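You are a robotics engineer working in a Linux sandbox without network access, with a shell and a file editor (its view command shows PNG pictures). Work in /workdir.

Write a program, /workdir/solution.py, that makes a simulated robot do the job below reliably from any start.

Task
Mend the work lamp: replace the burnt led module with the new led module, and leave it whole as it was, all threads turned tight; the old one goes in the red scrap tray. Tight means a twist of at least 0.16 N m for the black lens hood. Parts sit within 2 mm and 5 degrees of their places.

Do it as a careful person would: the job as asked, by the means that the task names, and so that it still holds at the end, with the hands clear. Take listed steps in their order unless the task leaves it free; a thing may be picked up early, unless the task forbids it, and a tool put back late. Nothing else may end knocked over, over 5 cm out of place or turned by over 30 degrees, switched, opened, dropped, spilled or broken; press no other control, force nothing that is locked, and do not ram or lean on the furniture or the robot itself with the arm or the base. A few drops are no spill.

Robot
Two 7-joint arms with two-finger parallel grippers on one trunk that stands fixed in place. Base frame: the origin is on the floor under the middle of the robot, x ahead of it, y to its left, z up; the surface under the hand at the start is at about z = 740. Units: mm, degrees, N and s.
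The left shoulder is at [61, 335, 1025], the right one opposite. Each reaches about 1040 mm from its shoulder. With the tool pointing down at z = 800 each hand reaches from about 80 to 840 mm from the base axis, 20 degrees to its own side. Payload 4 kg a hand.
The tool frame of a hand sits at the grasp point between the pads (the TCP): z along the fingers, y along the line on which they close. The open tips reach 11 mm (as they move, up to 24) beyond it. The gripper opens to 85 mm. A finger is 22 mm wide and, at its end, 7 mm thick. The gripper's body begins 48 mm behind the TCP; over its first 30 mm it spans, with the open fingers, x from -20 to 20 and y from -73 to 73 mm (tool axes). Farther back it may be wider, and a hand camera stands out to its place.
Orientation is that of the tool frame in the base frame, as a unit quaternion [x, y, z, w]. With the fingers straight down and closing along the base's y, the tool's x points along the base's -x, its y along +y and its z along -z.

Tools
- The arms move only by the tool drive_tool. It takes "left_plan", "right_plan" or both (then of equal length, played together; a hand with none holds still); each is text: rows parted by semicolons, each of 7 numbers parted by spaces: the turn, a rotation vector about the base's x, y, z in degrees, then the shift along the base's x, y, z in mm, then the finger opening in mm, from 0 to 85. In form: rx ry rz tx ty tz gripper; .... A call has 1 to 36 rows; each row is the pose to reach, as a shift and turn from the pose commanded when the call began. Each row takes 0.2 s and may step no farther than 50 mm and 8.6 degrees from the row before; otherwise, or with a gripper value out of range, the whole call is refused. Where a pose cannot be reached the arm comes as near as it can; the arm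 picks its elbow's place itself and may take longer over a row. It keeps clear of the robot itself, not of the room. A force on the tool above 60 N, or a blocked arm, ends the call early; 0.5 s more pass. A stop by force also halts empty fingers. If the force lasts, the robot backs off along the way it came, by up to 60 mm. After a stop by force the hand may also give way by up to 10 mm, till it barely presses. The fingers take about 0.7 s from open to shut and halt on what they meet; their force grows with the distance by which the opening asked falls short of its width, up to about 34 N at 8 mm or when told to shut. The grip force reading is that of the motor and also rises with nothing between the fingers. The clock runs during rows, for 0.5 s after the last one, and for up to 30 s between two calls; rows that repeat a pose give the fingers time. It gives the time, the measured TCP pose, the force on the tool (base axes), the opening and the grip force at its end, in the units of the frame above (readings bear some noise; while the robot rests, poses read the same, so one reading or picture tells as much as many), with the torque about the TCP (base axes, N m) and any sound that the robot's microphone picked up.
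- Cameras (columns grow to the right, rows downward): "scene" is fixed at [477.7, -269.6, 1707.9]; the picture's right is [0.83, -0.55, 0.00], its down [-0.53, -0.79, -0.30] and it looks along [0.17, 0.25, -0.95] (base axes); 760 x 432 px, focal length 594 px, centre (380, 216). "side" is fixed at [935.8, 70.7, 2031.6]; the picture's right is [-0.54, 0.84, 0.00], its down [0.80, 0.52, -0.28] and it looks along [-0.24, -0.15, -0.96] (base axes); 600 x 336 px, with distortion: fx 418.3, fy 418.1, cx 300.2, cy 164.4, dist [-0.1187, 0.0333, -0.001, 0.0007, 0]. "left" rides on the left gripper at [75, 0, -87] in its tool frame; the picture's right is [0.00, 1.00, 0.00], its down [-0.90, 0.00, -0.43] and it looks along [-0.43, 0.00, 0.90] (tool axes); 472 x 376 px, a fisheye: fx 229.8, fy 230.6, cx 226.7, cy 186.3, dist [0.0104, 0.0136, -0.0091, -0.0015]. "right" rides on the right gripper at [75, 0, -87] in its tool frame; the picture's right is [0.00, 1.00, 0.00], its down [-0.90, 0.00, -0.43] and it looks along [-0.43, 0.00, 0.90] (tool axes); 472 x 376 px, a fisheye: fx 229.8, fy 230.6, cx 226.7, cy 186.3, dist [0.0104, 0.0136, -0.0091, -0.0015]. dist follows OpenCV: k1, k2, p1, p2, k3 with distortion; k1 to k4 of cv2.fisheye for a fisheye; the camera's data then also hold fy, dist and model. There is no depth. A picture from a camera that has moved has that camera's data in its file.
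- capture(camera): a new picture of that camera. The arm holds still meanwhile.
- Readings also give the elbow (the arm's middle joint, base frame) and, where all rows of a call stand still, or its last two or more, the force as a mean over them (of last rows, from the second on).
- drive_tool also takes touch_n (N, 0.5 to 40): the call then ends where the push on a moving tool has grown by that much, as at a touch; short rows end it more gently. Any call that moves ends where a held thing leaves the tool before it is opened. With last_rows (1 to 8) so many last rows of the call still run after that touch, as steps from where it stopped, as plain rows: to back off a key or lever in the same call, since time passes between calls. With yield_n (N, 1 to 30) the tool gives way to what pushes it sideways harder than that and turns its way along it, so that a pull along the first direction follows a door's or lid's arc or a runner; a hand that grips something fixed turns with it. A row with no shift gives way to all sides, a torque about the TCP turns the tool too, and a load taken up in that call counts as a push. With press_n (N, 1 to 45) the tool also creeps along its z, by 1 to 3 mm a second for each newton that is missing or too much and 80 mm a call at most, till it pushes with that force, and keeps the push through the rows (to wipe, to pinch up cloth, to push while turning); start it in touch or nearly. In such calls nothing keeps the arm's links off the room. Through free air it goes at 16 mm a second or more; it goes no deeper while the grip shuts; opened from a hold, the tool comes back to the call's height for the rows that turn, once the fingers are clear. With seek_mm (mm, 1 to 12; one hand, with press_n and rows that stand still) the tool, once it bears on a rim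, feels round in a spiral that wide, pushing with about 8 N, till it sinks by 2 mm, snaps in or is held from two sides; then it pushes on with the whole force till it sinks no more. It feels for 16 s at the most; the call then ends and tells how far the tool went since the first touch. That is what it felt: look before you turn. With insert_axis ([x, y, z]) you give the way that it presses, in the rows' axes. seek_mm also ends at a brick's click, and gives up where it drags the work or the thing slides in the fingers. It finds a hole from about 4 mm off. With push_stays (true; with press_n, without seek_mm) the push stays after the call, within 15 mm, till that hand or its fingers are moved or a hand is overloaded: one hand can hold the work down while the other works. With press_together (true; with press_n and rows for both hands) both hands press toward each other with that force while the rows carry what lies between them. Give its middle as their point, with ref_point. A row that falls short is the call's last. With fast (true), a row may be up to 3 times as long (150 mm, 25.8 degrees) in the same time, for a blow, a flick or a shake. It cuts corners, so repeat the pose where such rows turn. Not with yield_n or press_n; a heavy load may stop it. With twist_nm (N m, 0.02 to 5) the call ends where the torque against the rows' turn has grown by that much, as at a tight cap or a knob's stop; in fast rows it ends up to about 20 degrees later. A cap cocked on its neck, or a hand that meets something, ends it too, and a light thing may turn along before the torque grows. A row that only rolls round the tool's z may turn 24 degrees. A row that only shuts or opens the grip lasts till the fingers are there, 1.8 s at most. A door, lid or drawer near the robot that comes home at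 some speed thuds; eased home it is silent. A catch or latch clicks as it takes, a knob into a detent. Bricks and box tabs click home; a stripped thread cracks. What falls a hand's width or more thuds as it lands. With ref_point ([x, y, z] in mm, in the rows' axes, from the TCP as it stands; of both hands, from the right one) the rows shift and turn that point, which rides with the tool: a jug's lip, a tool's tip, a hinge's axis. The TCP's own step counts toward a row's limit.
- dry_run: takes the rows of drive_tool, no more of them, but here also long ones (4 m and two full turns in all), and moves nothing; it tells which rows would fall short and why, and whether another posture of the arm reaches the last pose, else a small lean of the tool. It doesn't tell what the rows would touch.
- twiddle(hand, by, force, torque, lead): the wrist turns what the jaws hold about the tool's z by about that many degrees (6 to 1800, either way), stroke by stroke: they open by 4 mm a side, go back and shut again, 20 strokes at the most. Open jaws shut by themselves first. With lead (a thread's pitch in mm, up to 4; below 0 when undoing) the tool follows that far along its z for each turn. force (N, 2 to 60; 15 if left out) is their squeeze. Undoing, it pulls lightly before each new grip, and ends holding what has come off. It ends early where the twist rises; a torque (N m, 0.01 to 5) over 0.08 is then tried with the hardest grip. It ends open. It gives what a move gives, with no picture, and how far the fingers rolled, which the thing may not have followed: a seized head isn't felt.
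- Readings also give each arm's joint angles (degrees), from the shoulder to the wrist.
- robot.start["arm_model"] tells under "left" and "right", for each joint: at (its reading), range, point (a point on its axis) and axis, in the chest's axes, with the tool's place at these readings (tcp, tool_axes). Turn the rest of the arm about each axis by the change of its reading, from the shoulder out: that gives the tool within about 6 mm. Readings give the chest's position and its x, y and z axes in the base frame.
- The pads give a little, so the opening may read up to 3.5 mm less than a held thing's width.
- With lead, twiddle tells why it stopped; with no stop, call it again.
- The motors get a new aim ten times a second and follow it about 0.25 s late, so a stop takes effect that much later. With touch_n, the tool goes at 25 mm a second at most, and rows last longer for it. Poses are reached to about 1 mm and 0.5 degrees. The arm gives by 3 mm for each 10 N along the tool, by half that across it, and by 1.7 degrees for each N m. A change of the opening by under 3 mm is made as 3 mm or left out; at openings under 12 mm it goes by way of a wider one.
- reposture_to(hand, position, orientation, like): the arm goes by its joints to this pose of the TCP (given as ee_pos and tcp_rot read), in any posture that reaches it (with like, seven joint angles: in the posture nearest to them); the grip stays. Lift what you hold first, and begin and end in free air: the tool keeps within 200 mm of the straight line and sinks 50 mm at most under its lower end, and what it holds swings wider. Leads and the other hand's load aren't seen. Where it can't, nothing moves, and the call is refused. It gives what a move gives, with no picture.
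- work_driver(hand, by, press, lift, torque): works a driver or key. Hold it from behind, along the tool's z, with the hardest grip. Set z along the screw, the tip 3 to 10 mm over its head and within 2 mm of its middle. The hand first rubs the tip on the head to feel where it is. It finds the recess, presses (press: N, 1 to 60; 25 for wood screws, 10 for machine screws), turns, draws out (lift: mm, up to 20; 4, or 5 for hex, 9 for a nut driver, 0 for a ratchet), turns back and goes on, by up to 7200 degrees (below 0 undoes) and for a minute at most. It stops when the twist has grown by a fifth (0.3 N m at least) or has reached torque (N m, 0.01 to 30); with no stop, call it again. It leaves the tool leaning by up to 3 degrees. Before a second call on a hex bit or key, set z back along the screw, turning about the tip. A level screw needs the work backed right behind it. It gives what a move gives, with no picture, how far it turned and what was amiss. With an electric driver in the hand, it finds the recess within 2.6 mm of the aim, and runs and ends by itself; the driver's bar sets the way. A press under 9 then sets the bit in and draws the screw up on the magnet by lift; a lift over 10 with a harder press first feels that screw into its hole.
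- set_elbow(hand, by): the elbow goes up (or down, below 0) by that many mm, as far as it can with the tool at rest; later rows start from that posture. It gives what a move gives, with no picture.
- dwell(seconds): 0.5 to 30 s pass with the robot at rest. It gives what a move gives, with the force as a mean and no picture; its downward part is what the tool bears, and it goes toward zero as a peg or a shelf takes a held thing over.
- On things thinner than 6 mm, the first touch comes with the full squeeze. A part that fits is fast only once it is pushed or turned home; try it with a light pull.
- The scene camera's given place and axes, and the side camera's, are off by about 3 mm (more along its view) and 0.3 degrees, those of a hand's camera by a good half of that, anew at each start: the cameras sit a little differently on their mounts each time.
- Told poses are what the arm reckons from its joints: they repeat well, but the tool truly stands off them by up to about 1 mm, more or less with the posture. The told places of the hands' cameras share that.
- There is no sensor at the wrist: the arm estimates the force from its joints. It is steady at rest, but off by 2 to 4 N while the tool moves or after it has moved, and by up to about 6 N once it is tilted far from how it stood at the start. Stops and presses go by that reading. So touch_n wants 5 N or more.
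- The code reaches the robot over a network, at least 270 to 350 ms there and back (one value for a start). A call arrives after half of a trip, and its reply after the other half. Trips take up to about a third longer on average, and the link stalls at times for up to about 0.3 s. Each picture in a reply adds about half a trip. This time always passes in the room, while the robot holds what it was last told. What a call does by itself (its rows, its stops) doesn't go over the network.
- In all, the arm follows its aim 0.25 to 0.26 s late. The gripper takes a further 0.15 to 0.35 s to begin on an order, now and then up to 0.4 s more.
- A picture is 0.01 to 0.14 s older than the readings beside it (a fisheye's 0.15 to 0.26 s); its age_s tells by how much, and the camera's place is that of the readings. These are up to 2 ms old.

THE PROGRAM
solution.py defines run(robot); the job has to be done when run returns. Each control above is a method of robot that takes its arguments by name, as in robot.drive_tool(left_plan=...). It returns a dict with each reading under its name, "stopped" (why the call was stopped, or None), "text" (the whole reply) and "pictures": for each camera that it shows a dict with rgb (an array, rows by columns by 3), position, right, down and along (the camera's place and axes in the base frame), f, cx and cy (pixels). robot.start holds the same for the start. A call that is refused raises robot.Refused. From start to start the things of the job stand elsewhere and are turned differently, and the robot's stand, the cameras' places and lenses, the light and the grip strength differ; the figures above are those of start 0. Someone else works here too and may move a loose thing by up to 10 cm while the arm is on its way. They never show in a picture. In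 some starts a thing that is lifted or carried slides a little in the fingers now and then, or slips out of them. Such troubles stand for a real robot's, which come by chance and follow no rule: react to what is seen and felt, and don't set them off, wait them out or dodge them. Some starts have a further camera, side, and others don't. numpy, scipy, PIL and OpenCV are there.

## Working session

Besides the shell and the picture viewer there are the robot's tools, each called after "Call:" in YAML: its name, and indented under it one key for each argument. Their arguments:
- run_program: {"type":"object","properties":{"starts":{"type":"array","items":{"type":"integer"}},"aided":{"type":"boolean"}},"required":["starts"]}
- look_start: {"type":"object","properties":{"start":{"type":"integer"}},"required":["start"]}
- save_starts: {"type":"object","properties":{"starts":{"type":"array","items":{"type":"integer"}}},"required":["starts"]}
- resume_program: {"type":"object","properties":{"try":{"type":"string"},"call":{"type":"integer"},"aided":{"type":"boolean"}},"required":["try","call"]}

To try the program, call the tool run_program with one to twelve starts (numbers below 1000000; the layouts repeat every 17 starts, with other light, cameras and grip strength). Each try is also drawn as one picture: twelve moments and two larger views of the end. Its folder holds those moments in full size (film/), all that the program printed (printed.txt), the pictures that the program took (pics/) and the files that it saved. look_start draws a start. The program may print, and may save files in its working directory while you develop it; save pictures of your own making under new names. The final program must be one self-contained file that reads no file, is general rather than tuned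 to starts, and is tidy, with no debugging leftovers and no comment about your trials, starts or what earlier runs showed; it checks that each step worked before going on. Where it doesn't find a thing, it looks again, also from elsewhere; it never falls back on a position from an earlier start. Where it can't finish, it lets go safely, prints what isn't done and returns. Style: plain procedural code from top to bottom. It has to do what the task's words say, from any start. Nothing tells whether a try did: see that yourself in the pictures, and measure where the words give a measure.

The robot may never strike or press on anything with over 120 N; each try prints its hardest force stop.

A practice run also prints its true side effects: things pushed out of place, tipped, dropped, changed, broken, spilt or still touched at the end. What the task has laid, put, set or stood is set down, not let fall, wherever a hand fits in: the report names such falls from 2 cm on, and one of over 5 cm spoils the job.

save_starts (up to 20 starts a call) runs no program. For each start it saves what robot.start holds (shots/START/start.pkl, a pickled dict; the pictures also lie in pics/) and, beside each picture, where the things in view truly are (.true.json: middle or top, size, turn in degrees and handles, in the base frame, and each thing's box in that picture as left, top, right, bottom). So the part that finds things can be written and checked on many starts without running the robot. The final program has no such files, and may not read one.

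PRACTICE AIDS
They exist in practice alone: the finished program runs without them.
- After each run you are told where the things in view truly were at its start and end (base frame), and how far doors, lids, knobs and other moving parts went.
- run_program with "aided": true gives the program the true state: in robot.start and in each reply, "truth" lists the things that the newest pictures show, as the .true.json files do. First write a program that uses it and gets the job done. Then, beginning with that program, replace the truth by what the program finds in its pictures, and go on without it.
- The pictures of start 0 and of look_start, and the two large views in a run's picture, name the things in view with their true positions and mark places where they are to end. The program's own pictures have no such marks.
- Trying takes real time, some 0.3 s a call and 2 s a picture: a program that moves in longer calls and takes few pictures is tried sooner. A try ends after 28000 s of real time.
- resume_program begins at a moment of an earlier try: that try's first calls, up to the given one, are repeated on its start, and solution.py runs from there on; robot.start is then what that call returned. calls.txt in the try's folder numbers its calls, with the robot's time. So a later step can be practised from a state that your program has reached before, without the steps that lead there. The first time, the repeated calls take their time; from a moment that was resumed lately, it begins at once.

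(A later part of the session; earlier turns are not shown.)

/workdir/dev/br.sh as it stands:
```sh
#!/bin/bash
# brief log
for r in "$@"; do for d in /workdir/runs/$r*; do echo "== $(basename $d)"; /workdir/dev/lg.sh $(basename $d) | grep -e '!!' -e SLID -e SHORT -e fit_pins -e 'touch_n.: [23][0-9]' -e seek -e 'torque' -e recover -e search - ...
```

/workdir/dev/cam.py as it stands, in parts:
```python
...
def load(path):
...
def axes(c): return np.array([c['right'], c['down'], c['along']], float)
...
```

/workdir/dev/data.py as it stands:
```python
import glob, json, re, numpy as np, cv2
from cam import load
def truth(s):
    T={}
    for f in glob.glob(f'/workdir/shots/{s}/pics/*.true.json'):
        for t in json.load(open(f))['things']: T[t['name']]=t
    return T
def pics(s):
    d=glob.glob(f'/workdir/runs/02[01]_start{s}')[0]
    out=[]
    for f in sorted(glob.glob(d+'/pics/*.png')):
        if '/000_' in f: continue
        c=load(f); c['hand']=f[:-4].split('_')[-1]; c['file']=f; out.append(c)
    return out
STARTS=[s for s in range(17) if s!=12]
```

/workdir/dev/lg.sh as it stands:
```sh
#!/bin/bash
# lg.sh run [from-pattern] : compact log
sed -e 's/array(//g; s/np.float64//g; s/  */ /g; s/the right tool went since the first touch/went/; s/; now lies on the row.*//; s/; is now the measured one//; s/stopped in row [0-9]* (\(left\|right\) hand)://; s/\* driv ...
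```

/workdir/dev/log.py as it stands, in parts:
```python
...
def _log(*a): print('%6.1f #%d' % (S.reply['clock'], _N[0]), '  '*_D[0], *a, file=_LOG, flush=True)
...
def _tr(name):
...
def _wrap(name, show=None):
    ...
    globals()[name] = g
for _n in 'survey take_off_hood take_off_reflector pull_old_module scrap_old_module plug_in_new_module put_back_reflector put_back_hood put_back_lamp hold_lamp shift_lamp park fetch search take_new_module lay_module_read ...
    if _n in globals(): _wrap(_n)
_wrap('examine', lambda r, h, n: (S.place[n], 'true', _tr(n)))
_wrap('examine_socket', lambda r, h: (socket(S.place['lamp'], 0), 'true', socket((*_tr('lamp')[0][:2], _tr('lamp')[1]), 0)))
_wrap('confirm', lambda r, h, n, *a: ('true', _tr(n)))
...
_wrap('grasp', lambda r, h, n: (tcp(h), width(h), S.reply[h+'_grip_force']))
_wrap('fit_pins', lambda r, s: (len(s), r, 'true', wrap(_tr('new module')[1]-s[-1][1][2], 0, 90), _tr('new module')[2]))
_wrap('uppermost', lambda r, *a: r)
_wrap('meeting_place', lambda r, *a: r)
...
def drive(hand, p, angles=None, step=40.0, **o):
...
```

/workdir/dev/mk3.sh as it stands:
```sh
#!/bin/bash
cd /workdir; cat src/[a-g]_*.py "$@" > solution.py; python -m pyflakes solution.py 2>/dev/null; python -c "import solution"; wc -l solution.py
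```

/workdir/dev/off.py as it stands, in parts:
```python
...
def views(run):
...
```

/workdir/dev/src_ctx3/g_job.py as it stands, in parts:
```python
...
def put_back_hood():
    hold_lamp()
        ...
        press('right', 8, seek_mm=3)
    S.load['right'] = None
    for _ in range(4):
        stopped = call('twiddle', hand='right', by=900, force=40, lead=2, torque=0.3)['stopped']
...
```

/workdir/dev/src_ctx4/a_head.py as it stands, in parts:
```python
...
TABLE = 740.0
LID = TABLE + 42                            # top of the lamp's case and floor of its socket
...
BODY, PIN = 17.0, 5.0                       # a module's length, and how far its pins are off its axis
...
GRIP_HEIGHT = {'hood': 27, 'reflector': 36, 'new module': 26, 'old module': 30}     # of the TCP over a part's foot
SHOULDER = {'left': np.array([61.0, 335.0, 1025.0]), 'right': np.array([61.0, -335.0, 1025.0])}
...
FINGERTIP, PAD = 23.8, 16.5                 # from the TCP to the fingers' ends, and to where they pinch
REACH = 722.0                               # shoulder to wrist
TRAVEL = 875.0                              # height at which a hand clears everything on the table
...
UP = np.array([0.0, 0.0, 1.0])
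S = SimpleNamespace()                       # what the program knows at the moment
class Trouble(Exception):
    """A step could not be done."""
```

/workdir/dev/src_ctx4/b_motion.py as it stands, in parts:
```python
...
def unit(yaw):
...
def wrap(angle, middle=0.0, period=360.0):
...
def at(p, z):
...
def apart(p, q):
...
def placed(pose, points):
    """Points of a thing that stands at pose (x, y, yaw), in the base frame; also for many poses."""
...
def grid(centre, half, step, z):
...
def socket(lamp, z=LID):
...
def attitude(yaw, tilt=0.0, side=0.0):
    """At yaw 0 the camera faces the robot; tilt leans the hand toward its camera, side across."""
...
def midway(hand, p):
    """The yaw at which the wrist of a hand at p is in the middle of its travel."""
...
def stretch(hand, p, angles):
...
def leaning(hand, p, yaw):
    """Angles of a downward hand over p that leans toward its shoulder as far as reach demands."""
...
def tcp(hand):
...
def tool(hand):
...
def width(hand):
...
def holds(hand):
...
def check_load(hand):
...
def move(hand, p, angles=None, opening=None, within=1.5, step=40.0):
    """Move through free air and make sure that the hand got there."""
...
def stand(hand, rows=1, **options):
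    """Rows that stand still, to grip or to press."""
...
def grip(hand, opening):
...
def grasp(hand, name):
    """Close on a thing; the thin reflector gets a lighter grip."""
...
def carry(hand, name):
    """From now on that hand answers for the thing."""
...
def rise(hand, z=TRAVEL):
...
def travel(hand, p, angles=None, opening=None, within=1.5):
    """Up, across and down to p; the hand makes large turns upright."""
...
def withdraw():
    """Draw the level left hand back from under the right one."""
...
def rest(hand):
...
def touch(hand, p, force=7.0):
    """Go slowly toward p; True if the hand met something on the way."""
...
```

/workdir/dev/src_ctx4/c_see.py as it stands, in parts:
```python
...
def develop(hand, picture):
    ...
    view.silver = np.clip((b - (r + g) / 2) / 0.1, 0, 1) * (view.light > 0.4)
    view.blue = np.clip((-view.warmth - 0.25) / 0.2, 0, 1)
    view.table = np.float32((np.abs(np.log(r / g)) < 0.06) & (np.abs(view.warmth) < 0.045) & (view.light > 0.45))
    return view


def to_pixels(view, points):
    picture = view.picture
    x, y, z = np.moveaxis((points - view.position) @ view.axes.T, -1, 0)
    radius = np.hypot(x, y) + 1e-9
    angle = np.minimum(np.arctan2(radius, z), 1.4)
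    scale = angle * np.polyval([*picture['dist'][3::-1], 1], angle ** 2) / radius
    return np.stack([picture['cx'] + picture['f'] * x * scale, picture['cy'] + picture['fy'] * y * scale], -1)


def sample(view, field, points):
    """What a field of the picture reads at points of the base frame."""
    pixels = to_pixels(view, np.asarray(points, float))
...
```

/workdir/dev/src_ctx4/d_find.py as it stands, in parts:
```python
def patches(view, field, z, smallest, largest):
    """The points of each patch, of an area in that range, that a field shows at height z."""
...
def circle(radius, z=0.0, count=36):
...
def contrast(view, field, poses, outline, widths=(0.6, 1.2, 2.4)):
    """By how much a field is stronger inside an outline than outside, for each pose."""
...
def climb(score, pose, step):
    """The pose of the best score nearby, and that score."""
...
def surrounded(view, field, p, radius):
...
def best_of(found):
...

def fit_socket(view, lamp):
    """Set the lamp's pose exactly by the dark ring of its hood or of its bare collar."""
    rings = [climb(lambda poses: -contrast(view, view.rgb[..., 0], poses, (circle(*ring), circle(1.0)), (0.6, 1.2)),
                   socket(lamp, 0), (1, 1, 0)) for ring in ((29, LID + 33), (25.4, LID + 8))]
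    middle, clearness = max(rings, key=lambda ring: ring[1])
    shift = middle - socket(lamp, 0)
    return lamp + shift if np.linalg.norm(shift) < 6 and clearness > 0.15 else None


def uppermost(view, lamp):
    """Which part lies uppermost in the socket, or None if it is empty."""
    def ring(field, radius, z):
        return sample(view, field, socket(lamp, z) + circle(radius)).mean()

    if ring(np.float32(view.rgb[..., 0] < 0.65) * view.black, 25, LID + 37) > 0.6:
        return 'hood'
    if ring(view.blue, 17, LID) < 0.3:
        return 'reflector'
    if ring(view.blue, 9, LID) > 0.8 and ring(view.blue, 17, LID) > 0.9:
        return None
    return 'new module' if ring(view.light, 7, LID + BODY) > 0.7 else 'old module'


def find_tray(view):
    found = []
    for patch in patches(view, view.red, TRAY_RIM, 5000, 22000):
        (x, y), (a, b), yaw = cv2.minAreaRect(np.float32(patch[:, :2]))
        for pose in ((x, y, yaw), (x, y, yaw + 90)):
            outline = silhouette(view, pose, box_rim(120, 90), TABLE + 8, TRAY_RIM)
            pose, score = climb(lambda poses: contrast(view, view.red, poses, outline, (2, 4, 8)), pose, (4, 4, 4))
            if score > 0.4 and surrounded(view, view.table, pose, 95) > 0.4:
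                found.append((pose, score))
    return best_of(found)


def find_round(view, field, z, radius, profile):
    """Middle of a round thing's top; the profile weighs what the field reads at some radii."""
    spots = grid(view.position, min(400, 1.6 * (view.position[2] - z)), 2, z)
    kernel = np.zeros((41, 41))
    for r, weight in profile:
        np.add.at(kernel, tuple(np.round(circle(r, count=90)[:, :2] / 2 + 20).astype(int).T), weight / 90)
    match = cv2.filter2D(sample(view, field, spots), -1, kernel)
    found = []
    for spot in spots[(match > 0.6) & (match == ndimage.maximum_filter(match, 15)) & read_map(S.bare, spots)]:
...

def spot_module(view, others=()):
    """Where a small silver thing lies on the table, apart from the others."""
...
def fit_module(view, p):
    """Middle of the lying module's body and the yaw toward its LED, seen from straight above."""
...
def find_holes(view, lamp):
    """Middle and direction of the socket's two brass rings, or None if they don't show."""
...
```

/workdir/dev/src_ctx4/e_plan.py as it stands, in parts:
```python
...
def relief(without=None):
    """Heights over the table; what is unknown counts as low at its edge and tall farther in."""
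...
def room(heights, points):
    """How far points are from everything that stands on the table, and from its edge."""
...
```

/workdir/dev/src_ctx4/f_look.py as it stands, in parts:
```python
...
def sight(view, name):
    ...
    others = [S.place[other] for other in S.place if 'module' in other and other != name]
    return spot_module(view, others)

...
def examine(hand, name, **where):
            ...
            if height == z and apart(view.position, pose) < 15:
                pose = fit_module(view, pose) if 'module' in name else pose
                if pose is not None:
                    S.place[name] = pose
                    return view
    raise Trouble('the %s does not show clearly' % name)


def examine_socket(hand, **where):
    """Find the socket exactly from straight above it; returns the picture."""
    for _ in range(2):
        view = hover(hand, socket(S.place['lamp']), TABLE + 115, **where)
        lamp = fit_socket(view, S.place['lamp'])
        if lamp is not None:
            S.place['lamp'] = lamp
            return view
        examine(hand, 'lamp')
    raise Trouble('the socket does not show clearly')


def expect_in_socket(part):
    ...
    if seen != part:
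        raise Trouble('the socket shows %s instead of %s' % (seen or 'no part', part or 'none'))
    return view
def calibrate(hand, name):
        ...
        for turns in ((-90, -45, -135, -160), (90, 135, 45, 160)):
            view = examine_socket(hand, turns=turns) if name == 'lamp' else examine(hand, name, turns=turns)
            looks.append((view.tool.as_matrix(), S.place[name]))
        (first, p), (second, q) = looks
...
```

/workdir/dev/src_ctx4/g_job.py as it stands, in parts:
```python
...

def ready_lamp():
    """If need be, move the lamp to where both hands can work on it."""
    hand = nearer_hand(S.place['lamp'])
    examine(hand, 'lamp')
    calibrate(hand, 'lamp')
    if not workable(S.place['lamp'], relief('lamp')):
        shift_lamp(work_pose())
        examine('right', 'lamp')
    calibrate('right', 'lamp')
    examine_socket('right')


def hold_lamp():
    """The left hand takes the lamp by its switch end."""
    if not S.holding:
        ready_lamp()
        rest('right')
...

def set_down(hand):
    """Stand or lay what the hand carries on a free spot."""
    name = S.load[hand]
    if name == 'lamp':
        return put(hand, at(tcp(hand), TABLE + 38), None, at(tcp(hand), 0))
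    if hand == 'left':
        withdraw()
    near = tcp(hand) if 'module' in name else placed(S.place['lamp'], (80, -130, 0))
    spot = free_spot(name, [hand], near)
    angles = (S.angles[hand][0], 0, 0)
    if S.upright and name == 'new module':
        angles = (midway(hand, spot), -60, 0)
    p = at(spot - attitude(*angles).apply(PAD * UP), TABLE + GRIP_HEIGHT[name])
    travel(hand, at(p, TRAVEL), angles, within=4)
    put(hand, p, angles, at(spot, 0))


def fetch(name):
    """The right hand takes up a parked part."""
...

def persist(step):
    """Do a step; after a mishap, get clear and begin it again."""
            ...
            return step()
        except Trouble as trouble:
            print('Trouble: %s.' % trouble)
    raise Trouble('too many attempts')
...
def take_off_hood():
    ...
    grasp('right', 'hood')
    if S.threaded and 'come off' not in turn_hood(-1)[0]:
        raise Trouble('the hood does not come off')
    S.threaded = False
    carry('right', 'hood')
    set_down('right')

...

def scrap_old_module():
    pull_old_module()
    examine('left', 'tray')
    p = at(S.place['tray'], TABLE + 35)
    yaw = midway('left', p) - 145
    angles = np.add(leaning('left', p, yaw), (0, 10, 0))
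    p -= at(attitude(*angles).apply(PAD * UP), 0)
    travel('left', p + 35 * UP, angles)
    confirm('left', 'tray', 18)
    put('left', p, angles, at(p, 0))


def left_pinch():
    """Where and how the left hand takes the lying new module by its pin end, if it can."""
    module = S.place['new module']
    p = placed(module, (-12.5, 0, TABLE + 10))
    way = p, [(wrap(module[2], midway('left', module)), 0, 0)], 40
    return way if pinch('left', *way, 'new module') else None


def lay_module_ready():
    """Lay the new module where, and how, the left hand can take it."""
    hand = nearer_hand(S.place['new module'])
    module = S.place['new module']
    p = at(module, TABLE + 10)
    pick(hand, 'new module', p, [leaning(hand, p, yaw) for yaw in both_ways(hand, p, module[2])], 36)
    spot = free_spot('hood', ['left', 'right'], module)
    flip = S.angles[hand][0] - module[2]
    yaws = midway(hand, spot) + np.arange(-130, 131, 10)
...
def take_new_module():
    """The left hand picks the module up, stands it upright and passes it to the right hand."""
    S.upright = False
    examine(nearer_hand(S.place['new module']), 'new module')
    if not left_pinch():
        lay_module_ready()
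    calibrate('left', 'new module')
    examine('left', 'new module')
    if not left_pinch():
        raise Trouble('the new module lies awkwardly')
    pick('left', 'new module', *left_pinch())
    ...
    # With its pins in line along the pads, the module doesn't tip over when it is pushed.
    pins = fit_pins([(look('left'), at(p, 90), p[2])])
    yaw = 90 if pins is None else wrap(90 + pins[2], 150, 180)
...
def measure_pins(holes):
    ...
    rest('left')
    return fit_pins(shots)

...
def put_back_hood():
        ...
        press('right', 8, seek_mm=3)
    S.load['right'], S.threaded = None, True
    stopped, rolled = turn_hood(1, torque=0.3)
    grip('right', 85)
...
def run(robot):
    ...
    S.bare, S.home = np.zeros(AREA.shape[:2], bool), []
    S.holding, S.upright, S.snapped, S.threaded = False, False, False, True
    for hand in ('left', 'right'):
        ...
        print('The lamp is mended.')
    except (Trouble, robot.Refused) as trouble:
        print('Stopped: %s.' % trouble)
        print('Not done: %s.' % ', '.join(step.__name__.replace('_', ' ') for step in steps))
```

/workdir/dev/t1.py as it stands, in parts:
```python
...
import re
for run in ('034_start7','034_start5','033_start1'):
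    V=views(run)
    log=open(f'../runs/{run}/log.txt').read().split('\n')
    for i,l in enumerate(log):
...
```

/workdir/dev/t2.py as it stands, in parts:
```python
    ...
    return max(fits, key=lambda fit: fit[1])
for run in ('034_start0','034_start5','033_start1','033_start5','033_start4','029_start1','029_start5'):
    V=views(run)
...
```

View /workdir/dev/m.png

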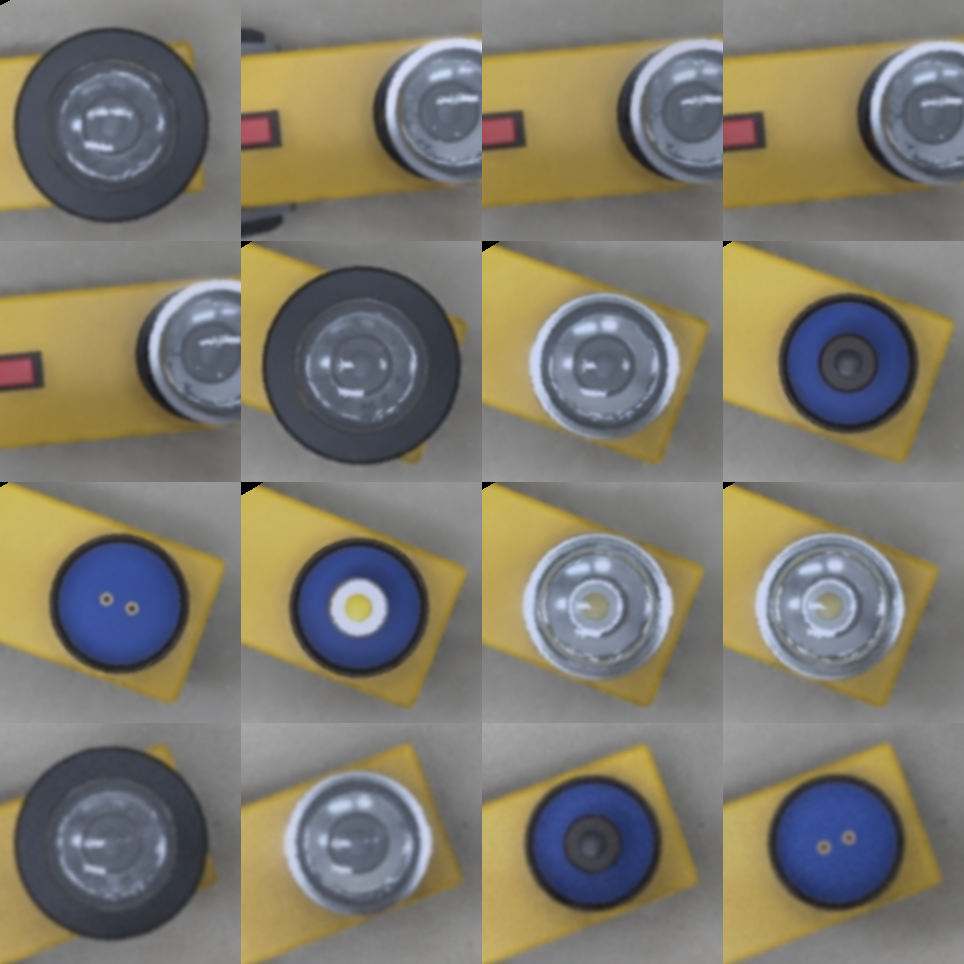

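```bash
cd /workdir && cat > dev/ed1.py <<'E'
import re
def sub(f, a, b):
    s = open(f).read(); assert s.count(a) == 1, (f, a, s.count(a)); open(f, 'w').write(s.replace(a, b))
def fn(f, name, new):
    s = open(f).read()
    m = re.search(r'^def %s\(.*?(?=^\S(?!.*\):$)|^def |\Z)' % name, s, re.S | re.M)
    i = s.index('def %s(' % name); j = re.compile(r'\n\n+(?=[^\s])').search(s, i)
    j = j.start() + 1 if j else len(s)
    open(f, 'w').write(s[:i] + new.strip('\n') + '\n' + s[j:] if new.strip() else s[:i] + s[j:].lstrip('\n'))
C, D, E_, F, G, B, A = ['/workdir/src/%s.py' % n for n in 'c_see d_find e_plan f_look g_job b_motion a_head'.split()]
E
cat > dev/ed2.py <<'E'
from ed1 import *
sub(C, "    view.blue = ", "    view.burnt = np.clip((0.7 - view.light) / 0.15, 0, 1) * np.clip(np.log(r / g) / 0.08, 0, 1) * (1 - view.red)\n    view.blue = ")
fn(D, 'fit_socket', '''
def fit_socket(view, lamp):
    """Set the lamp's pose exactly by the rim of its hood, of its reflector or of its bare collar."""
    dark, bluish = -view.rgb[..., 0], view.rgb[..., 2]
    rims = [climb(lambda poses: contrast(view, field, poses, (circle(radius, LID + height), circle(1.0)), (0.6, 1.2)),
                  socket(lamp, 0), (1, 1, 0))
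            for field, radius, height in ((dark, 29, 33), (bluish, 22, 30), (dark, 25.4, 8))]
    middle, clearness = max(rims, key=lambda rim: rim[1])
    shift = middle - socket(lamp, 0)
    return lamp + shift if np.linalg.norm(shift) < 6 and clearness > 0.15 else None
''')
fn(D, 'uppermost', '''
def uppermost(view, lamp):
    """Which part lies uppermost in the socket."""
    def ring(field, radius, z):
        return sample(view, field, socket(lamp, z) + circle(radius)).mean()

    if ring(np.float32(view.rgb[..., 0] < 0.65) * view.black, 25, LID + 37) > 0.6:
        return 'hood'
    if ring(view.blue, 17, LID) < 0.3:
        return 'reflector'
    if min(ring(view.blue, radius, LID) for radius in (13.5, 18)) < 0.9:
        return 'loose module'
    if ring(view.blue, 9, LID) > 0.8:
        return 'nothing'
    return 'new module' if ring(view.light, 7, LID + BODY) > 0.7 else 'old module'


def lie_of(patch):
    """Middle of a patch and the direction of its length."""
    x, y, _ = (patch - patch.mean(0)).T
    return at(patch.mean(0), np.degrees(np.angle(((x + 1j * y) ** 2).sum())) / 2)


def find_loose_module(view, lamp):
    spots = grid(socket(lamp), 24, 1, LID + 10)
    hidden = (sample(view, view.blue, spots) < 0.5) & (apart(spots, socket(lamp)) < 20.5)
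    return lie_of(spots[hidden])


def holds_scrap(view, tray):
    """Whether something of a module's size lies in the tray."""
    floor = placed(tray, [(u, v, TABLE + 12) for u in range(-50, 51, 2) for v in range(-36, 37, 2)])
    return 4 * (sample(view, view.red, floor) < 0.3).sum() > 150
''')
fn(D, 'spot_module', '''
def spot_module(view, field, others):
    """Where the field shows a small thing that lies on the table, apart from the others."""
    found = []
    for patch in patches(view, field, TABLE + 16, 50, 650):
        pose = lie_of(patch)
        alone = surrounded(view, view.table, pose, 27)
        if alone > 0.7 and np.ptp(patch, axis=0).max() < 36 and all(apart(pose, p) > 18 for p in others):
            found.append((pose, alone * min(len(patch), 40)))
    return best_of(found)
''')
fn(D, 'fit_pins', '''
def fit_pins(shots, play):
    """Offset (up to play) and turn of the pins under the right hand, from views at several of its yaws."""
    strokes = [(u, 0, -depth) for u in (-PIN, PIN) for depth in (-1.5, 1.2, 3.0, 4.8, 7.5)]
    weights = np.kron(np.eye(2), [-1, 1, 1, 1, -1]).T / 3
    fields = [view.brass - 0.4 * np.log(view.light) for view, _, _ in shots]

    def score(guesses):
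        total = 0
        for field, (view, pose, z) in zip(fields, shots):
            right = view.axes[0]
            points = placed(pose, placed(guesses[..., :3], strokes))
            points += guesses[..., None, 3:4] * right + (z - guesses[..., None, 4:]) * UP
            ridge = sum(k * sample(view, field, points + v * right) for k, v in ((1, 0), (-0.5, -1.7), (-0.5, 1.7)))
            total = total + (ridge @ weights).min(-1) + (ridge @ weights).mean(-1)
        return total / 2 / len(shots)

    offsets = np.arange(-play, play + 0.1, 1)
    guesses = np.array(list(itertools.product(offsets, (0,), range(0, 180, 10), offsets, np.arange(24, 45, 2))))
    fits = [climb(score, guess, (0.4, 0.4, 4, 0.4, 0.8)) for guess in guesses[np.argsort(-score(guesses))[:3]]]
    guess, clearness = max(fits, key=lambda fit: fit[1])
    return guess[:3] if clearness > 0.1 else None
''')
sub(F, "    return spot_module(view, others)", "    return spot_module(view, view.silver if name == 'new module' else view.burnt, others)")
sub(F, """                pose = fit_module(view, pose) if 'module' in name else pose
                if pose is not None:
                    S.place[name] = pose
                    return view
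    raise Trouble('the %s does not show clearly' % name)
""", """                return view
    raise Trouble('the %s does not show clearly' % name)


def examine_lying(hand, **where):
    \"\"\"Find the new module exactly; returns the picture, or None if it doesn't lie flat.\"\"\"
    for _ in range(2):
        view = examine(hand, 'new module', **where)
        pose = fit_module(view, S.place['new module'])
        if pose is not None:
            S.place['new module'] = pose
            return view
    return None
""")
fn(F, 'examine_socket', '''
def examine_socket(hand, **where):
    """Find the socket from straight above it, by its rim or else by the case; returns the picture."""
    for _ in range(2):
        view = hover(hand, socket(S.place['lamp']), TABLE + 115, **where)
        lamp = fit_socket(view, S.place['lamp'])
        if lamp is not None:
            S.place['lamp'] = lamp
            break
        examine(hand, 'lamp')
    return view
''')
sub(F, "'the socket shows %s instead of %s' % (seen or 'no part', part or 'none')", "'the socket shows: %s; expected: %s' % (seen, part)")
sub(F, """else examine(hand, name, turns=turns)
""", """else examine_lying(hand, turns=turns)
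            if view is None:
                raise Trouble('the %s does not show clearly' % name)
""")

fn(G, 'ready_lamp', '''
def ready_lamp():
    """If need be, move the lamp to where both hands can work on it; returns a picture of the socket."""
    hand = nearer_hand(S.place['lamp'])
    examine(hand, 'lamp')
    calibrate(hand, 'lamp')
    if not workable(S.place['lamp'], relief('lamp')):
        shift_lamp(work_pose())
        examine('right', 'lamp')
    calibrate('right', 'lamp')
    return examine_socket('right')
''')
fn(G, 'set_down', '''
def set_down(hand):
    """Stand or lay what the hand carries on a free spot; an upright module is tipped to lie flat."""
    name = S.load[hand]
    if name == 'lamp':
        return put(hand, at(tcp(hand), TABLE + 38), None, at(tcp(hand), 0))
    if hand == 'left':
        withdraw()
    if 'module' in name:
        spot = free_spot(name, SHOULDER, tcp(hand))
    else:
        spot = free_spot(name, [hand], placed(S.place['lamp'], (80, -130, 0)))
    angles = (midway(hand, spot), -60, 0) if S.upright else (S.angles[hand][0], 0, 0)
    p = at(spot - attitude(*angles).apply(PAD * UP), TABLE + GRIP_HEIGHT[name])
    travel(hand, at(p, TRAVEL), angles, within=4)
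    put(hand, p, angles, at(spot, 0))
    S.upright = False
''')
fn(G, 'recover', '''
def take_module(hand, name):
    """Take a module off the table from above, across its length if there is room."""
    module = S.place[name]
    p = at(module, TABLE + 10)
    yaws = both_ways(hand, p, module[2]) + both_ways(hand, p, module[2] + 90)
    pick(hand, name, p, [leaning(hand, p, yaw) for yaw in yaws], 40)


def lift_out_module(view, name):
    """Take a module that came to rest loose in the socket, and put it on the table."""
    module = find_loose_module(view, S.place['lamp'])
    p = at(module, LID + 5 + FINGERTIP)
    travel('right', p + 35 * UP, both_ways('right', p, module[2])[:1], 38)
    if touch('right', p, 5):
        move('right', tcp('right') + 0.5 * UP)
    grasp('right', name)
    carry('right', name)
    set_down('right')


def recover(name):
    """Find out whether a thing that slipped fell back into the lamp or onto the table."""
    S.upright = False
    rest('left')
    rest('right')
    if name != 'lamp':
        examine('right', 'lamp')
        seen = uppermost(examine_socket('right'), S.place['lamp'])
    if name == 'lamp' or not (seen == name or seen == 'loose module' and 'module' in name):
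        S.place[name] = S.astray[name]
    del S.astray[name]
    if name in S.place and name != 'old module':
        examine(nearer_hand(S.place[name]), name)
''')
sub(G, "        except Trouble as trouble:\n            print('Trouble", "        except (Trouble, S.robot.Refused) as trouble:\n            print('Trouble")
sub(G, """    if S.threaded and 'come off' not in turn_hood(-1)[0]:
        raise Trouble('the hood does not come off')
    S.threaded = False
    carry('right', 'hood')
""", """    if 'come off' not in turn_hood(-1)[0]:
        grasp('right', 'hood')
    start = S.aim['right'][0]
    if drive('right', start + 12 * UP, step=2, touch_n=8) and holds('right'):
        move('right', start)
        raise Trouble('the hood does not come off')
    carry('right', 'hood')
""")
sub(G, "    S.load['right'], S.threaded = None, True\n", "    S.load['right'] = None\n")
sub(G, "S.holding, S.upright, S.snapped, S.threaded = False, False, False, True", "S.holding, S.upright, S.snapped = False, False, False")
sub(G, """    hold_lamp()
    expect_in_socket('old module')
    lamp = S.place['lamp']
""", """    hold_lamp()
    expect_in_socket('old module')
    lamp = S.place['lamp']
""")
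fn(G, 'scrap_old_module', '''
def scrap_old_module():
    if 'old module' not in S.place:
        view = examine_socket('right')
        if uppermost(view, S.place['lamp']) == 'loose module':
            lift_out_module(view, 'old module')
        else:
            pull_old_module()
    if 'old module' in S.place:
        if holds_scrap(examine('left', 'tray'), S.place['tray']):
            return
        examine(nearer_hand(S.place['old module']), 'old module')
        if stretch('left', at(S.place['old module'], TRAVEL), (0,)) > REACH + 30:
            take_module('right', 'old module')
            set_down('right')
        examine('left', 'old module')
        take_module('left', 'old module')
    examine('left', 'tray')
    p = at(S.place['tray'], TABLE + 35)
    yaw = midway('left', p) - 145
    angles = np.add(leaning('left', p, yaw), (0, 10, 0))
    p -= at(attitude(*angles).apply(PAD * UP), 0)
    travel('left', p + 35 * UP, angles)
    confirm('left', 'tray', 18)
    put('left', p, angles, at(p, 0))
    if not holds_scrap(examine('left', 'tray'), S.place['tray']):
        raise Trouble('the old module is not in the tray')
''')
fn(G, 'lay_module_ready', '''
def lay_module_flat():
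    """Tip the new module over if it stands on an end."""
    for turn in (0, 90, 180):
        hand = nearer_hand(S.place['new module'])
        if examine_lying(hand):
            return
        S.place['new module'][2] = midway(hand, S.place['new module']) + turn
        take_module(hand, 'new module')
        S.upright = True
        set_down(hand)
    raise Trouble('the new module does not lie flat')


def lay_module_ready():
    """Lay the new module where, and how, the left hand can take it."""
    module = S.place['new module']
    hand = nearer_hand(module)
    take_module(hand, 'new module')
    spot = free_spot('hood', SHOULDER, module)
    flip = S.angles[hand][0] - module[2]
    yaws = midway(hand, spot) + np.arange(-130, 131, 10)
    yaws = yaws[np.abs(wrap(yaws - flip - midway('left', spot))) < 110]
    angles = np.append(min(yaws, key=lambda yaw: abs(yaw - S.angles[hand][0])), S.angles[hand][1:])
    target = at(spot - attitude(*angles).apply(PAD * UP), S.aim[hand][0][2])
    travel(hand, at(target, TRAVEL), angles)
    put(hand, target, angles, at(spot, angles[0] - flip))
''')
sub(G, """    S.upright = False
    examine(nearer_hand(S.place['new module']), 'new module')
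    if not left_pinch():""", """    lay_module_flat()
    if not left_pinch():""")
sub(G, """    examine('left', 'new module')
    if not left_pinch():
""", """    if not (examine_lying('left') and left_pinch()):
""")
sub(G, "at(p, 90), p[2])])", "at(p, 90), p[2])], 2)")
sub(G, "return fit_pins(shots)", "return fit_pins(shots, 6)")
fn(G, 'push_pins_in', '''
def land(p):
    """Come down on p in short steps, each of which makes up for how far the arm is off."""
    aim = p.copy()
    move('right', p + 10 * UP)
    for height in (8, 6, 4, 2):
        drive('right', aim + height * UP)
        aim += 0.65 * at(p - tcp('right'), 0)
    touch('right', aim - 15 * UP, 5)
    return tcp('right')


def push_pins_in(holes, pins, force):
    """Push where the pins most likely meet the holes, spot after spot, till the module snaps in."""
    yaw = wrap(holes[2] - pins[2], midway('right', holes) - 55, 180)
    p = at(holes - placed((0, 0, yaw), at(pins, 0)), LID + 40)
    spots = grid(p, 3, 0.1, 0)
    chance = np.exp(-apart(spots, p) ** 2 / 2)
    S.snapped = False
    move('right', p + 20 * UP, (yaw,))
    for _ in range(9):
        likeliest = np.argmax(ndimage.gaussian_filter(chance, 4))
        p = land(at(spots.reshape(-1, 3)[likeliest], p[2]))
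        push_down(force)
        if S.snapped:
            return True
        if tcp('right')[2] < p[2] - 3:
            raise Trouble('the new module tips in the fingers')
        chance[apart(spots, p) < 0.7] *= 0.1
        rise('right', p[2] + 10)
    return False
''')
fn(G, 'plug_in_new_module', '''
def insert_module():
    """Plug the module in that the right hand holds; each round measures anew and pushes harder."""
    for force in (22, 30, 38):
        holes = find_holes(expect_in_socket('nothing'), S.place['lamp'])
        pins = None if holes is None else measure_pins(holes)
        if pins is not None and push_pins_in(holes, pins, force):
            grip('right', 30)
            S.upright = False
            return
    raise Trouble('the pins do not enter the socket')


def plug_in_new_module():
    view = ready_lamp()
    if uppermost(view, S.place['lamp']) == 'loose module':
        lift_out_module(view, 'new module')
    if 'new module' in S.place:
        take_new_module()
        insert_module()
    expect_in_socket('new module')
    over_socket(LID + 55, 0)
    push_down(30)
    seated = tcp('right')[2] < LID + 44.5
    rise('right')
    grip('right', 85)
    if not seated:
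        raise Trouble('the new module does not sit flat')
''')
sub(G, """        print('Not done: %s.' % ', '.join(step.__name__.replace('_', ' ') for step in steps))""",
"""        print('Not done: %s.' % ', '.join(step.__name__.replace('_', ' ') for step in steps))
        let_go()""")
sub(G, "def persist(step):", '''def let_go():
    """Leave the hands empty and clear, as far as that can be done."""
    for _ in range(3):
        try:
            return get_clear()
        except (Trouble, S.robot.Refused) as trouble:
            print('Trouble in letting go: %s.' % trouble)


def persist(step):''')
sub(G, "except (Trouble, robot.Refused) as trouble:\n        print('Stopped", "except Trouble as trouble:\n        print('Stopped")
E
cd dev && python ed2.py && cd .. && sed -i "s/_wrap('fit_pins', lambda r, s:/_wrap('fit_pins', lambda r, s, p:/; s/ push_pins_in'.split/ push_pins_in lift_out_module take_module lay_module_flat insert_module let_go'.split/" dev/log.py && cat >> dev/log.py <<'E'
_wrap('examine_lying', lambda r, h: (r is not None, S.place['new module']))
_wrap('land', lambda r, p: (r - p).round(2).tolist())
_wrap('holds_scrap', lambda r, *a: r)
_wrap('find_loose_module', lambda r, *a: (r, _tr('old module'), _tr('new module')))
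E
dev/mk3.sh dev/log.py
cd dev && cat > t3.py <<'E'
from off import *
import re
for run in ('034_start7','034_start5','033_start1','033_start4','034_start0','034_start4','033_start0','033_start5'):
    V=views(run)
    log=open(f'../runs/{run}/log.txt').read().split('\n')
    tr=[[float(x) for x in re.findall(r"-?\d+\.?\d*", l.split("'true'")[1])[:2]]+[int(re.search(r'#(\d+)',l).group(1))] for l in log if 'examine_socket' in l and '->' in l]
    yaw=[ (int(re.search(r'#(\d+)',l).group(1)), float(re.findall(r"-?\d+\.?\d*", l.split("'true'")[1])[3])) for l in log if 'examine ' in l and 'lamp' in l and '->' in l]
    out=[]
    for n,v in V.items():
        t=min(tr,key=lambda t:abs(t[2]-n)); y=min(yaw,key=lambda t:abs(t[0]-n))[1]
        if apart(v.position,t)<6 and v.position[2]<970 and v.tool.apply(UP)[2]<-0.9:
            lamp=at(np.array(t)-34*unit(y),y); f=fit_socket(v,lamp+(1,1,0))
            if f is not None:
                rg=[sample(v,v.blue,socket(f,LID)+circle(r)).mean() for r in (13.5,18)]
            out.append((n,None if f is None else ((f-lamp)[:2].round(1).tolist(),uppermost(v,f)[:3],round(float(min(rg)),2))))
    print(run,str(out).replace(' ',''))
E
python t3.py
```

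```text
1403 solution.py
034_start7 [(16,([-0.6,2.2],'hoo',0.0)),(20,([-0.6,-2.1],'hoo',0.0)),(24,([-2.0,1.1],'hoo',0.0)),(38,([-1.5,0.9],'hoo',0.0)),(55,([-0.4,2.3],'ref',0.0)),(63,([-0.1,1.8],'ref',0.0)),(79,([-0.3,2.0],'ref',0.0)),(87,([-0.5,1.9],'ref',0.0)),(100,([-0.6,2.1],'ref',0.0)),(108,([-0.6,1.8],'ref',0.0)),(121,([-0.7,2.0],'ref',0.0)),(129,([-0.6,1.8],'ref',0.0))]
034_start5 [(17,([-0.8,-2.0],'hoo',0.0)),(21,([1.5,1.0],'hoo',0.0)),(49,([0.6,0.9],'hoo',0.0)),(55,([1.0,-1.1],'hoo',0.0)),(59,([0.4,0.4],'hoo',0.0)),(73,([-0.0,0.3],'hoo',0.0)),(93,([0.8,-0.3],'ref',0.0)),(111,([-0.0,-0.6],'old',1.0)),(151,([0.1,-0.1],'not',1.0)),(186,([0.3,0.2],'not',1.0)),(267,([-0.5,0.3],'new',1.0)),(286,([0.6,-0.5],'new',1.0)),(308,([0.1,-0.7],'ref',0.0)),(312,([0.6,-0.7],'ref',0.0))]
033_start1 [(17,([0.2,-0.4],'hoo',0.0)),(22,([-0.3,-1.0],'hoo',0.0)),(26,([-0.4,-0.4],'hoo',0.0)),(40,([0.2,-0.2],'hoo',0.0)),(57,([-0.1,0.2],'ref',0.0)),(73,([0.2,-1.4],'old',1.0)),(113,([-0.2,-0.9],'not',1.0)),(181,([-0.0,-0.3],'not',1.0)),(198,([0.0,-0.2],'new',1.0)),(213,([-0.1,-0.5],'new',1.0)),(236,([0.1,0.5],'ref',0.0))]
033_start4 [(16,([-0.5,-1.1],'hoo',0.0)),(20,([-3.4,3.7],'hoo',0.0)),(46,([0.0,2.9],'hoo',0.0)),(60,([0.6,3.2],'hoo',0.0)),(83,([1.0,1.6],'ref',0.0)),(101,([0.2,2.3],'old',1.0)),(138,([0.4,1.6],'not',1.0)),(201,([0.3,1.3],'not',1.0)),(225,([1.5,0.9],'loo',0.66)),(239,([0.2,1.2],'loo',0.65)),(281,([0.9,2.3],'loo',0.66)),(293,([0.8,1.5],'loo',0.66)),(310,([1.3,1.6],'loo',0.64)),(322,([0.2,1.5],'loo',0.65)),(336,([0.6,1.5],'loo',0.66)),(348,([0.8,1.8],'loo',0.66)),(362,([0.6,1.7],'loo',0.65))]
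034_start0 [(15,([1.0,1.0],'hoo',0.0)),(20,([-0.2,-1.7],'hoo',0.0)),(48,([-0.8,0.3],'hoo',0.0)),(65,([-0.8,0.7],'hoo',0.0)),(86,([-1.4,-0.2],'ref',0.0)),(101,([-1.9,0.1],'old',1.0)),(141,([-1.3,-0.4],'not',1.0)),(208,([-0.5,-0.6],'not',1.0)),(216,([-1.0,-0.8],'not',1.0)),(255,([-1.2,-1.5],'not',1.0)),(301,([-1.8,-1.0],'not',1.0)),(328,([-1.3,-1.3],'not',1.0))]
034_start4 [(16,([0.5,-1.1],'hoo',0.0)),(20,([-3.7,3.3],'hoo',0.0)),(28,([-3.4,3.7],'hoo',0.0)),(62,([0.3,2.3],'hoo',0.0)),(77,([0.2,2.5],'hoo',0.0)),(119,([3.5,0.7],'hoo',0.0)),(134,([1.7,4.6],'hoo',0.0)),(152,([0.6,4.1],'hoo',0.0)),(168,([-0.6,4.1],'hoo',0.0)),(190,([-0.1,4.3],'hoo',0.0)),(204,([0.1,3.9],'hoo',0.0))]
033_start0 [(15,([1.0,1.2],'hoo',0.0)),(19,([-0.2,-1.7],'hoo',0.0)),(45,([-1.3,-0.2],'hoo',0.0)),(59,([-0.6,-0.1],'hoo',0.0)),(80,([-0.7,-0.1],'ref',0.0)),(98,([-1.2,-0.3],'old',1.0)),(136,([-2.1,-0.0],'not',1.0)),(157,([-2.1,-1.1],'not',1.0)),(170,([-1.6,-0.9],'not',1.0)),(184,([-2.3,-0.5],'not',1.0)),(196,([-2.2,-0.1],'not',1.0)),(210,([-1.8,-1.2],'not',1.0))]
033_start5 [(17,([-0.7,-1.9],'hoo',0.0)),(21,([1.6,1.3],'hoo',0.0)),(49,([-0.0,0.5],'hoo',0.0)),(53,([-0.2,-0.8],'hoo',0.0)),(57,([-0.6,0.3],'hoo',0.0)),(71,([-0.2,0.2],'hoo',0.0)),(89,([0.3,0.5],'ref',0.0)),(105,([0.6,-0.0],'old',1.0)),(143,([0.5,0.3],'not',1.0)),(194,([0.3,0.2],'not',1.0)),(214,([-0.1,-0.1],'new',1.0)),(228,([0.3,0.3],'new',1.0)),(251,([0.7,-0.4],'ref',0.0))]
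```

```bash
cd /workdir && cat > dev/inj.py <<'E'

# ================= dev: make things slip, to practise recovery
_I = SimpleNamespace(armed=None, done=set(), rng=None, step=None)
_P = {'lamp': 0.7, 'hood': 0.7, 'reflector': 0.7, 'old module': 0.9, 'new module': 0.6}
_carry, _drive2, _persist = carry, drive, persist
def persist(step):
    _I.step = step.__name__; return _persist(step)
def carry(hand, name):
    _carry(hand, name)
    if _I.rng is None: _I.rng = np.random.default_rng(int(abs(np.sum(S.robot.start['pictures']['scene']['position']))*1000) + _SEED)
    key = (_I.step, name, hand)
    _I.armed = None
    if key not in _I.done:
        _I.done.add(key)
        if _I.rng.random() < _P[name]: _I.armed = (hand, tcp(hand), _I.rng.uniform(10, 70))
def drive(hand, p, angles=None, step=40.0, **o):
    if _I.armed and _I.armed[0] == hand and S.load[hand]:
        _, p0, d = _I.armed; a = S.aim[hand][0]
        if np.linalg.norm(p - p0) > d:
            s = next(s for s in np.linspace(0, 1, 200) if np.linalg.norm(a + (p - a)*s - p0) >= d)
            a1 = S.angles[hand] if angles is None else np.append(angles, [0., 0.])[:3]
            _I.armed = None
            _drive2(hand, a + (p - a)*s, S.angles[hand] + (a1 - S.angles[hand])*s, step)
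            was, name = S.opening[hand], S.load[hand]
            S.opening[hand] = width(hand) + 5; stand(hand, 3); S.opening[hand] = was; stand(hand, 3)
            _log('SLIP made', hand, name, 'after %.0f' % d, tcp(hand).round(), 'now', _tr(name), 'lens', _tr('lens'))
            check_load(hand)
    return _drive2(hand, p, angles, step, **o)
_SEED = 0
E
sed -i "s/-e SLID /-e SLI[DP] /" dev/br.sh; dev/mk3.sh dev/log.py dev/inj.py; python - <<'E'
import json,glob
print([t['name'] for t in json.load(open(glob.glob('/workdir/shots/0/pics/*scene*.true.json')[0]))] if isinstance(json.load(open(glob.glob('/workdir/shots/0/pics/*scene*.true.json')[0])),list) else list(json.load(open(glob.glob('/workdir/shots/0/pics/*scene*.true.json')[0]))))
E
```

```text
1432 solution.py
['time_s', 'things']
```

Call:
run_program:
  starts: [2,3,8,9]
  aided: true

```text
start 2: the program ran to its end; ended at 1267 s after 624 calls; force stops 0; side effects: hl burnt was dropped, not set down; picture: runs/037_start2/film.png
truly, at the start (base frame, mm): yellow lamp body middle [510.0, -70.0, 765.0], turned -174.0 degrees; reflector middle [476.0, -73.0, 797.0], turned -174.0 degrees; lens middle [476.0, -73.0, 818.0], turned -174.0 degrees; new led module middle [663.0, -284.0, 750.0], turned -154.0 degrees; black lens hood middle [476.0, -73.0, 801.0], turned -174.0 degrees; burnt led module middle [476.0, -73.0, 788.0], turned -174.0 degrees; scrap tray top [697.0, 29.0, 744.0], turned -124.0 degrees; red scrap tray middle [697.0, 29.0, 754.0], turned -124.0 degrees; work lamp leaflet middle [821.0, -357.0, 873.0], turned -96.0 degrees
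truly, at the end (base frame, mm): yellow lamp body middle [511.0, -70.0, 765.0], turned -174.0 degrees; reflector middle [477.0, -74.0, 797.0], turned -149.0 degrees; lens middle [477.0, -73.0, 818.0], turned -143.0 degrees; new led module middle [477.0, -74.0, 788.0], turned -174.0 degrees; black lens hood middle [477.0, -74.0, 801.0], turned -50.0 degrees; burnt led module middle [609.0, -139.0, 753.0], turned -113.0 degrees; scrap tray top [697.0, 29.0, 744.0], turned -124.0 degrees; work lamp leaflet middle [821.0, -357.0, 873.0], turned -96.0 degrees
Trouble: the reflector slipped out of the right hand.
Trouble: the old module slipped out of the left hand.
Trouble: the old module slipped out of the right hand.
Trouble: the lamp slipped out of the right hand.
Trouble: the new module slipped out of the right hand.
Trouble: the new module slipped out of the left hand.
Trouble: the hood slipped out of the right hand.
Trouble: the lamp slipped out of the right hand.
The lamp is mended.

start 3: the program ran to its end; ended at 375 s after 154 calls; force stops 0; side effects: hl burnt was dropped, not set down; picture: runs/037_start3/film.png
truly, at the start (base frame, mm): yellow lamp body middle [555.0, -85.0, 765.0], turned -113.0 degrees; reflector middle [542.0, -117.0, 797.0], turned -113.0 degrees; lens middle [542.0, -117.0, 818.0], turned -113.0 degrees; new led module middle [421.0, -361.0, 750.0], turned 148.0 degrees; black lens hood middle [542.0, -117.0, 801.0], turned -113.0 degrees; burnt led module middle [542.0, -117.0, 788.0], turned -113.0 degrees; scrap tray top [448.0, 121.0, 744.0], turned -94.0 degrees; red scrap tray middle [448.0, 121.0, 754.0], turned -94.0 degrees; work lamp leaflet middle [766.0, -286.0, 873.0], turned -91.0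 degrees
truly, at the end (base frame, mm): yellow lamp body middle [556.0, -85.0, 765.0], turned -112.0 degrees; reflector middle [390.0, -235.0, 755.0], turned -112.0 degrees; lens middle [390.0, -235.0, 776.0], turned -112.0 degrees; new led module middle [421.0, -361.0, 750.0], turned 148.0 degrees; black lens hood middle [401.0, -116.0, 758.0], turned -21.0 degrees; burnt led module middle [443.0, -177.0, 750.0], turned 39.0 degrees; scrap tray top [448.0, 121.0, 744.0], turned -94.0 degrees; red scrap tray middle [448.0, 121.0, 754.0], turned -94.0 degrees; work lamp leaflet middle [766.0, -286.0, 873.0], turned -91.0 degrees
truly, parts that move: light switch rocker turns from -7 (shut) to 7 (open) degrees: 7 at the start, 7 to 7 on the way, 7 at the end
Trouble: the old module slipped out of the left hand.
Trouble: there is no room to take the lamp.
Trouble: there is no room to take the lamp.
Trouble: there is no room to take the lamp.
Trouble: there is no room to take the lamp.
Stopped: too many attempts.
Not done: plug in new module, put back reflector, put back hood, put back lamp.

start 8: the program ran to its end; ended at 665 s after 317 calls; force stops 0; side effects: none; picture: runs/037_start8/film.png
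truly, at the start (base frame, mm): yellow lamp body middle [564.0, -126.0, 765.0], turned -108.0 degrees; reflector middle [553.0, -159.0, 797.0], turned -108.0 degrees; lens middle [553.0, -159.0, 818.0], turned -108.0 degrees; new led module middle [670.0, -136.0, 750.0], turned -138.0 degrees; black lens hood middle [553.0, -159.0, 801.0], turned -108.0 degrees; burnt led module middle [553.0, -159.0, 788.0], turned -108.0 degrees; scrap tray top [718.0, 100.0, 744.0], turned -117.0 degrees; red scrap tray middle [718.0, 100.0, 754.0], turned -117.0 degrees
truly, at the end (base frame, mm): yellow lamp body middle [530.0, -81.0, 765.0], turned -105.0 degrees; reflector middle [557.0, -242.0, 762.0], turned 142.0 degrees; lens middle [491.0, -264.0, 752.0], turned 117.0 degrees; new led module middle [710.0, -221.0, 750.0], turned 114.0 degrees; black lens hood middle [466.0, -336.0, 758.0], turned -8.0 degrees; burnt led module middle [474.0, -59.0, 753.0], turned 171.0 degrees; scrap tray top [718.0, 100.0, 744.0], turned -117.0 degrees
Trouble: the hood slipped out of the right hand.
Trouble: the reflector slipped out of the right hand.
Trouble: the reflector does not show clearly.
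Trouble: the old module slipped out of the left hand.
Trouble: the new module is no longer where it was.
Trouble: there is no room to take the lamp.
Trouble: there is no room to take the lamp.
Trouble: there is no room to take the lamp.
Stopped: too many attempts.
Not done: plug in new module, put back reflector, put back hood, put back lamp.

start 9: the program ran to its end; ended at 687 s after 330 calls; force stops 0; side effects: none; picture: runs/037_start9/film.png
truly, at the start (base frame, mm): yellow lamp body middle [572.0, 31.0, 765.0], turned -79.0 degrees; reflector middle [578.0, -3.0, 797.0], turned -79.0 degrees; lens middle [578.0, -3.0, 818.0], turned -79.0 degrees; new led module middle [723.0, 22.0, 750.0], turned 34.0 degrees; black lens hood middle [578.0, -3.0, 801.0], turned -79.0 degrees; burnt led module middle [578.0, -3.0, 788.0], turned -79.0 degrees; scrap tray top [732.0, 173.0, 744.0], turned -70.0 degrees; red scrap tray middle [732.0, 173.0, 754.0], turned -70.0 degrees
truly, at the end (base frame, mm): yellow lamp body middle [573.0, 33.0, 765.0], turned -79.0 degrees; reflector middle [520.0, -296.0, 755.0], turned -79.0 degrees; lens middle [521.0, -296.0, 776.0], turned -78.0 degrees; new led module middle [471.0, -42.0, 750.0], turned 170.0 degrees; black lens hood middle [520.0, -176.0, 758.0], turned -6.0 degrees; burnt led module middle [497.0, -80.0, 750.0], turned -172.0 degrees; scrap tray top [732.0, 173.0, 744.0], turned -70.0 degrees
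Trouble: the reflector slipped out of the right hand.
Trouble: the old module slipped out of the left hand.
Trouble: the old module slipped out of the right hand.
Trouble: the new module slipped out of the left hand.
Trouble: the left hand does not reach [ 670. -100.  875.].
Trouble: there is no room to take the new module.
Trouble: there is no room to take the new module.
Stopped: too many attempts.
Not done: plug in new module, put back reflector, put back hood, put back lamp.
```

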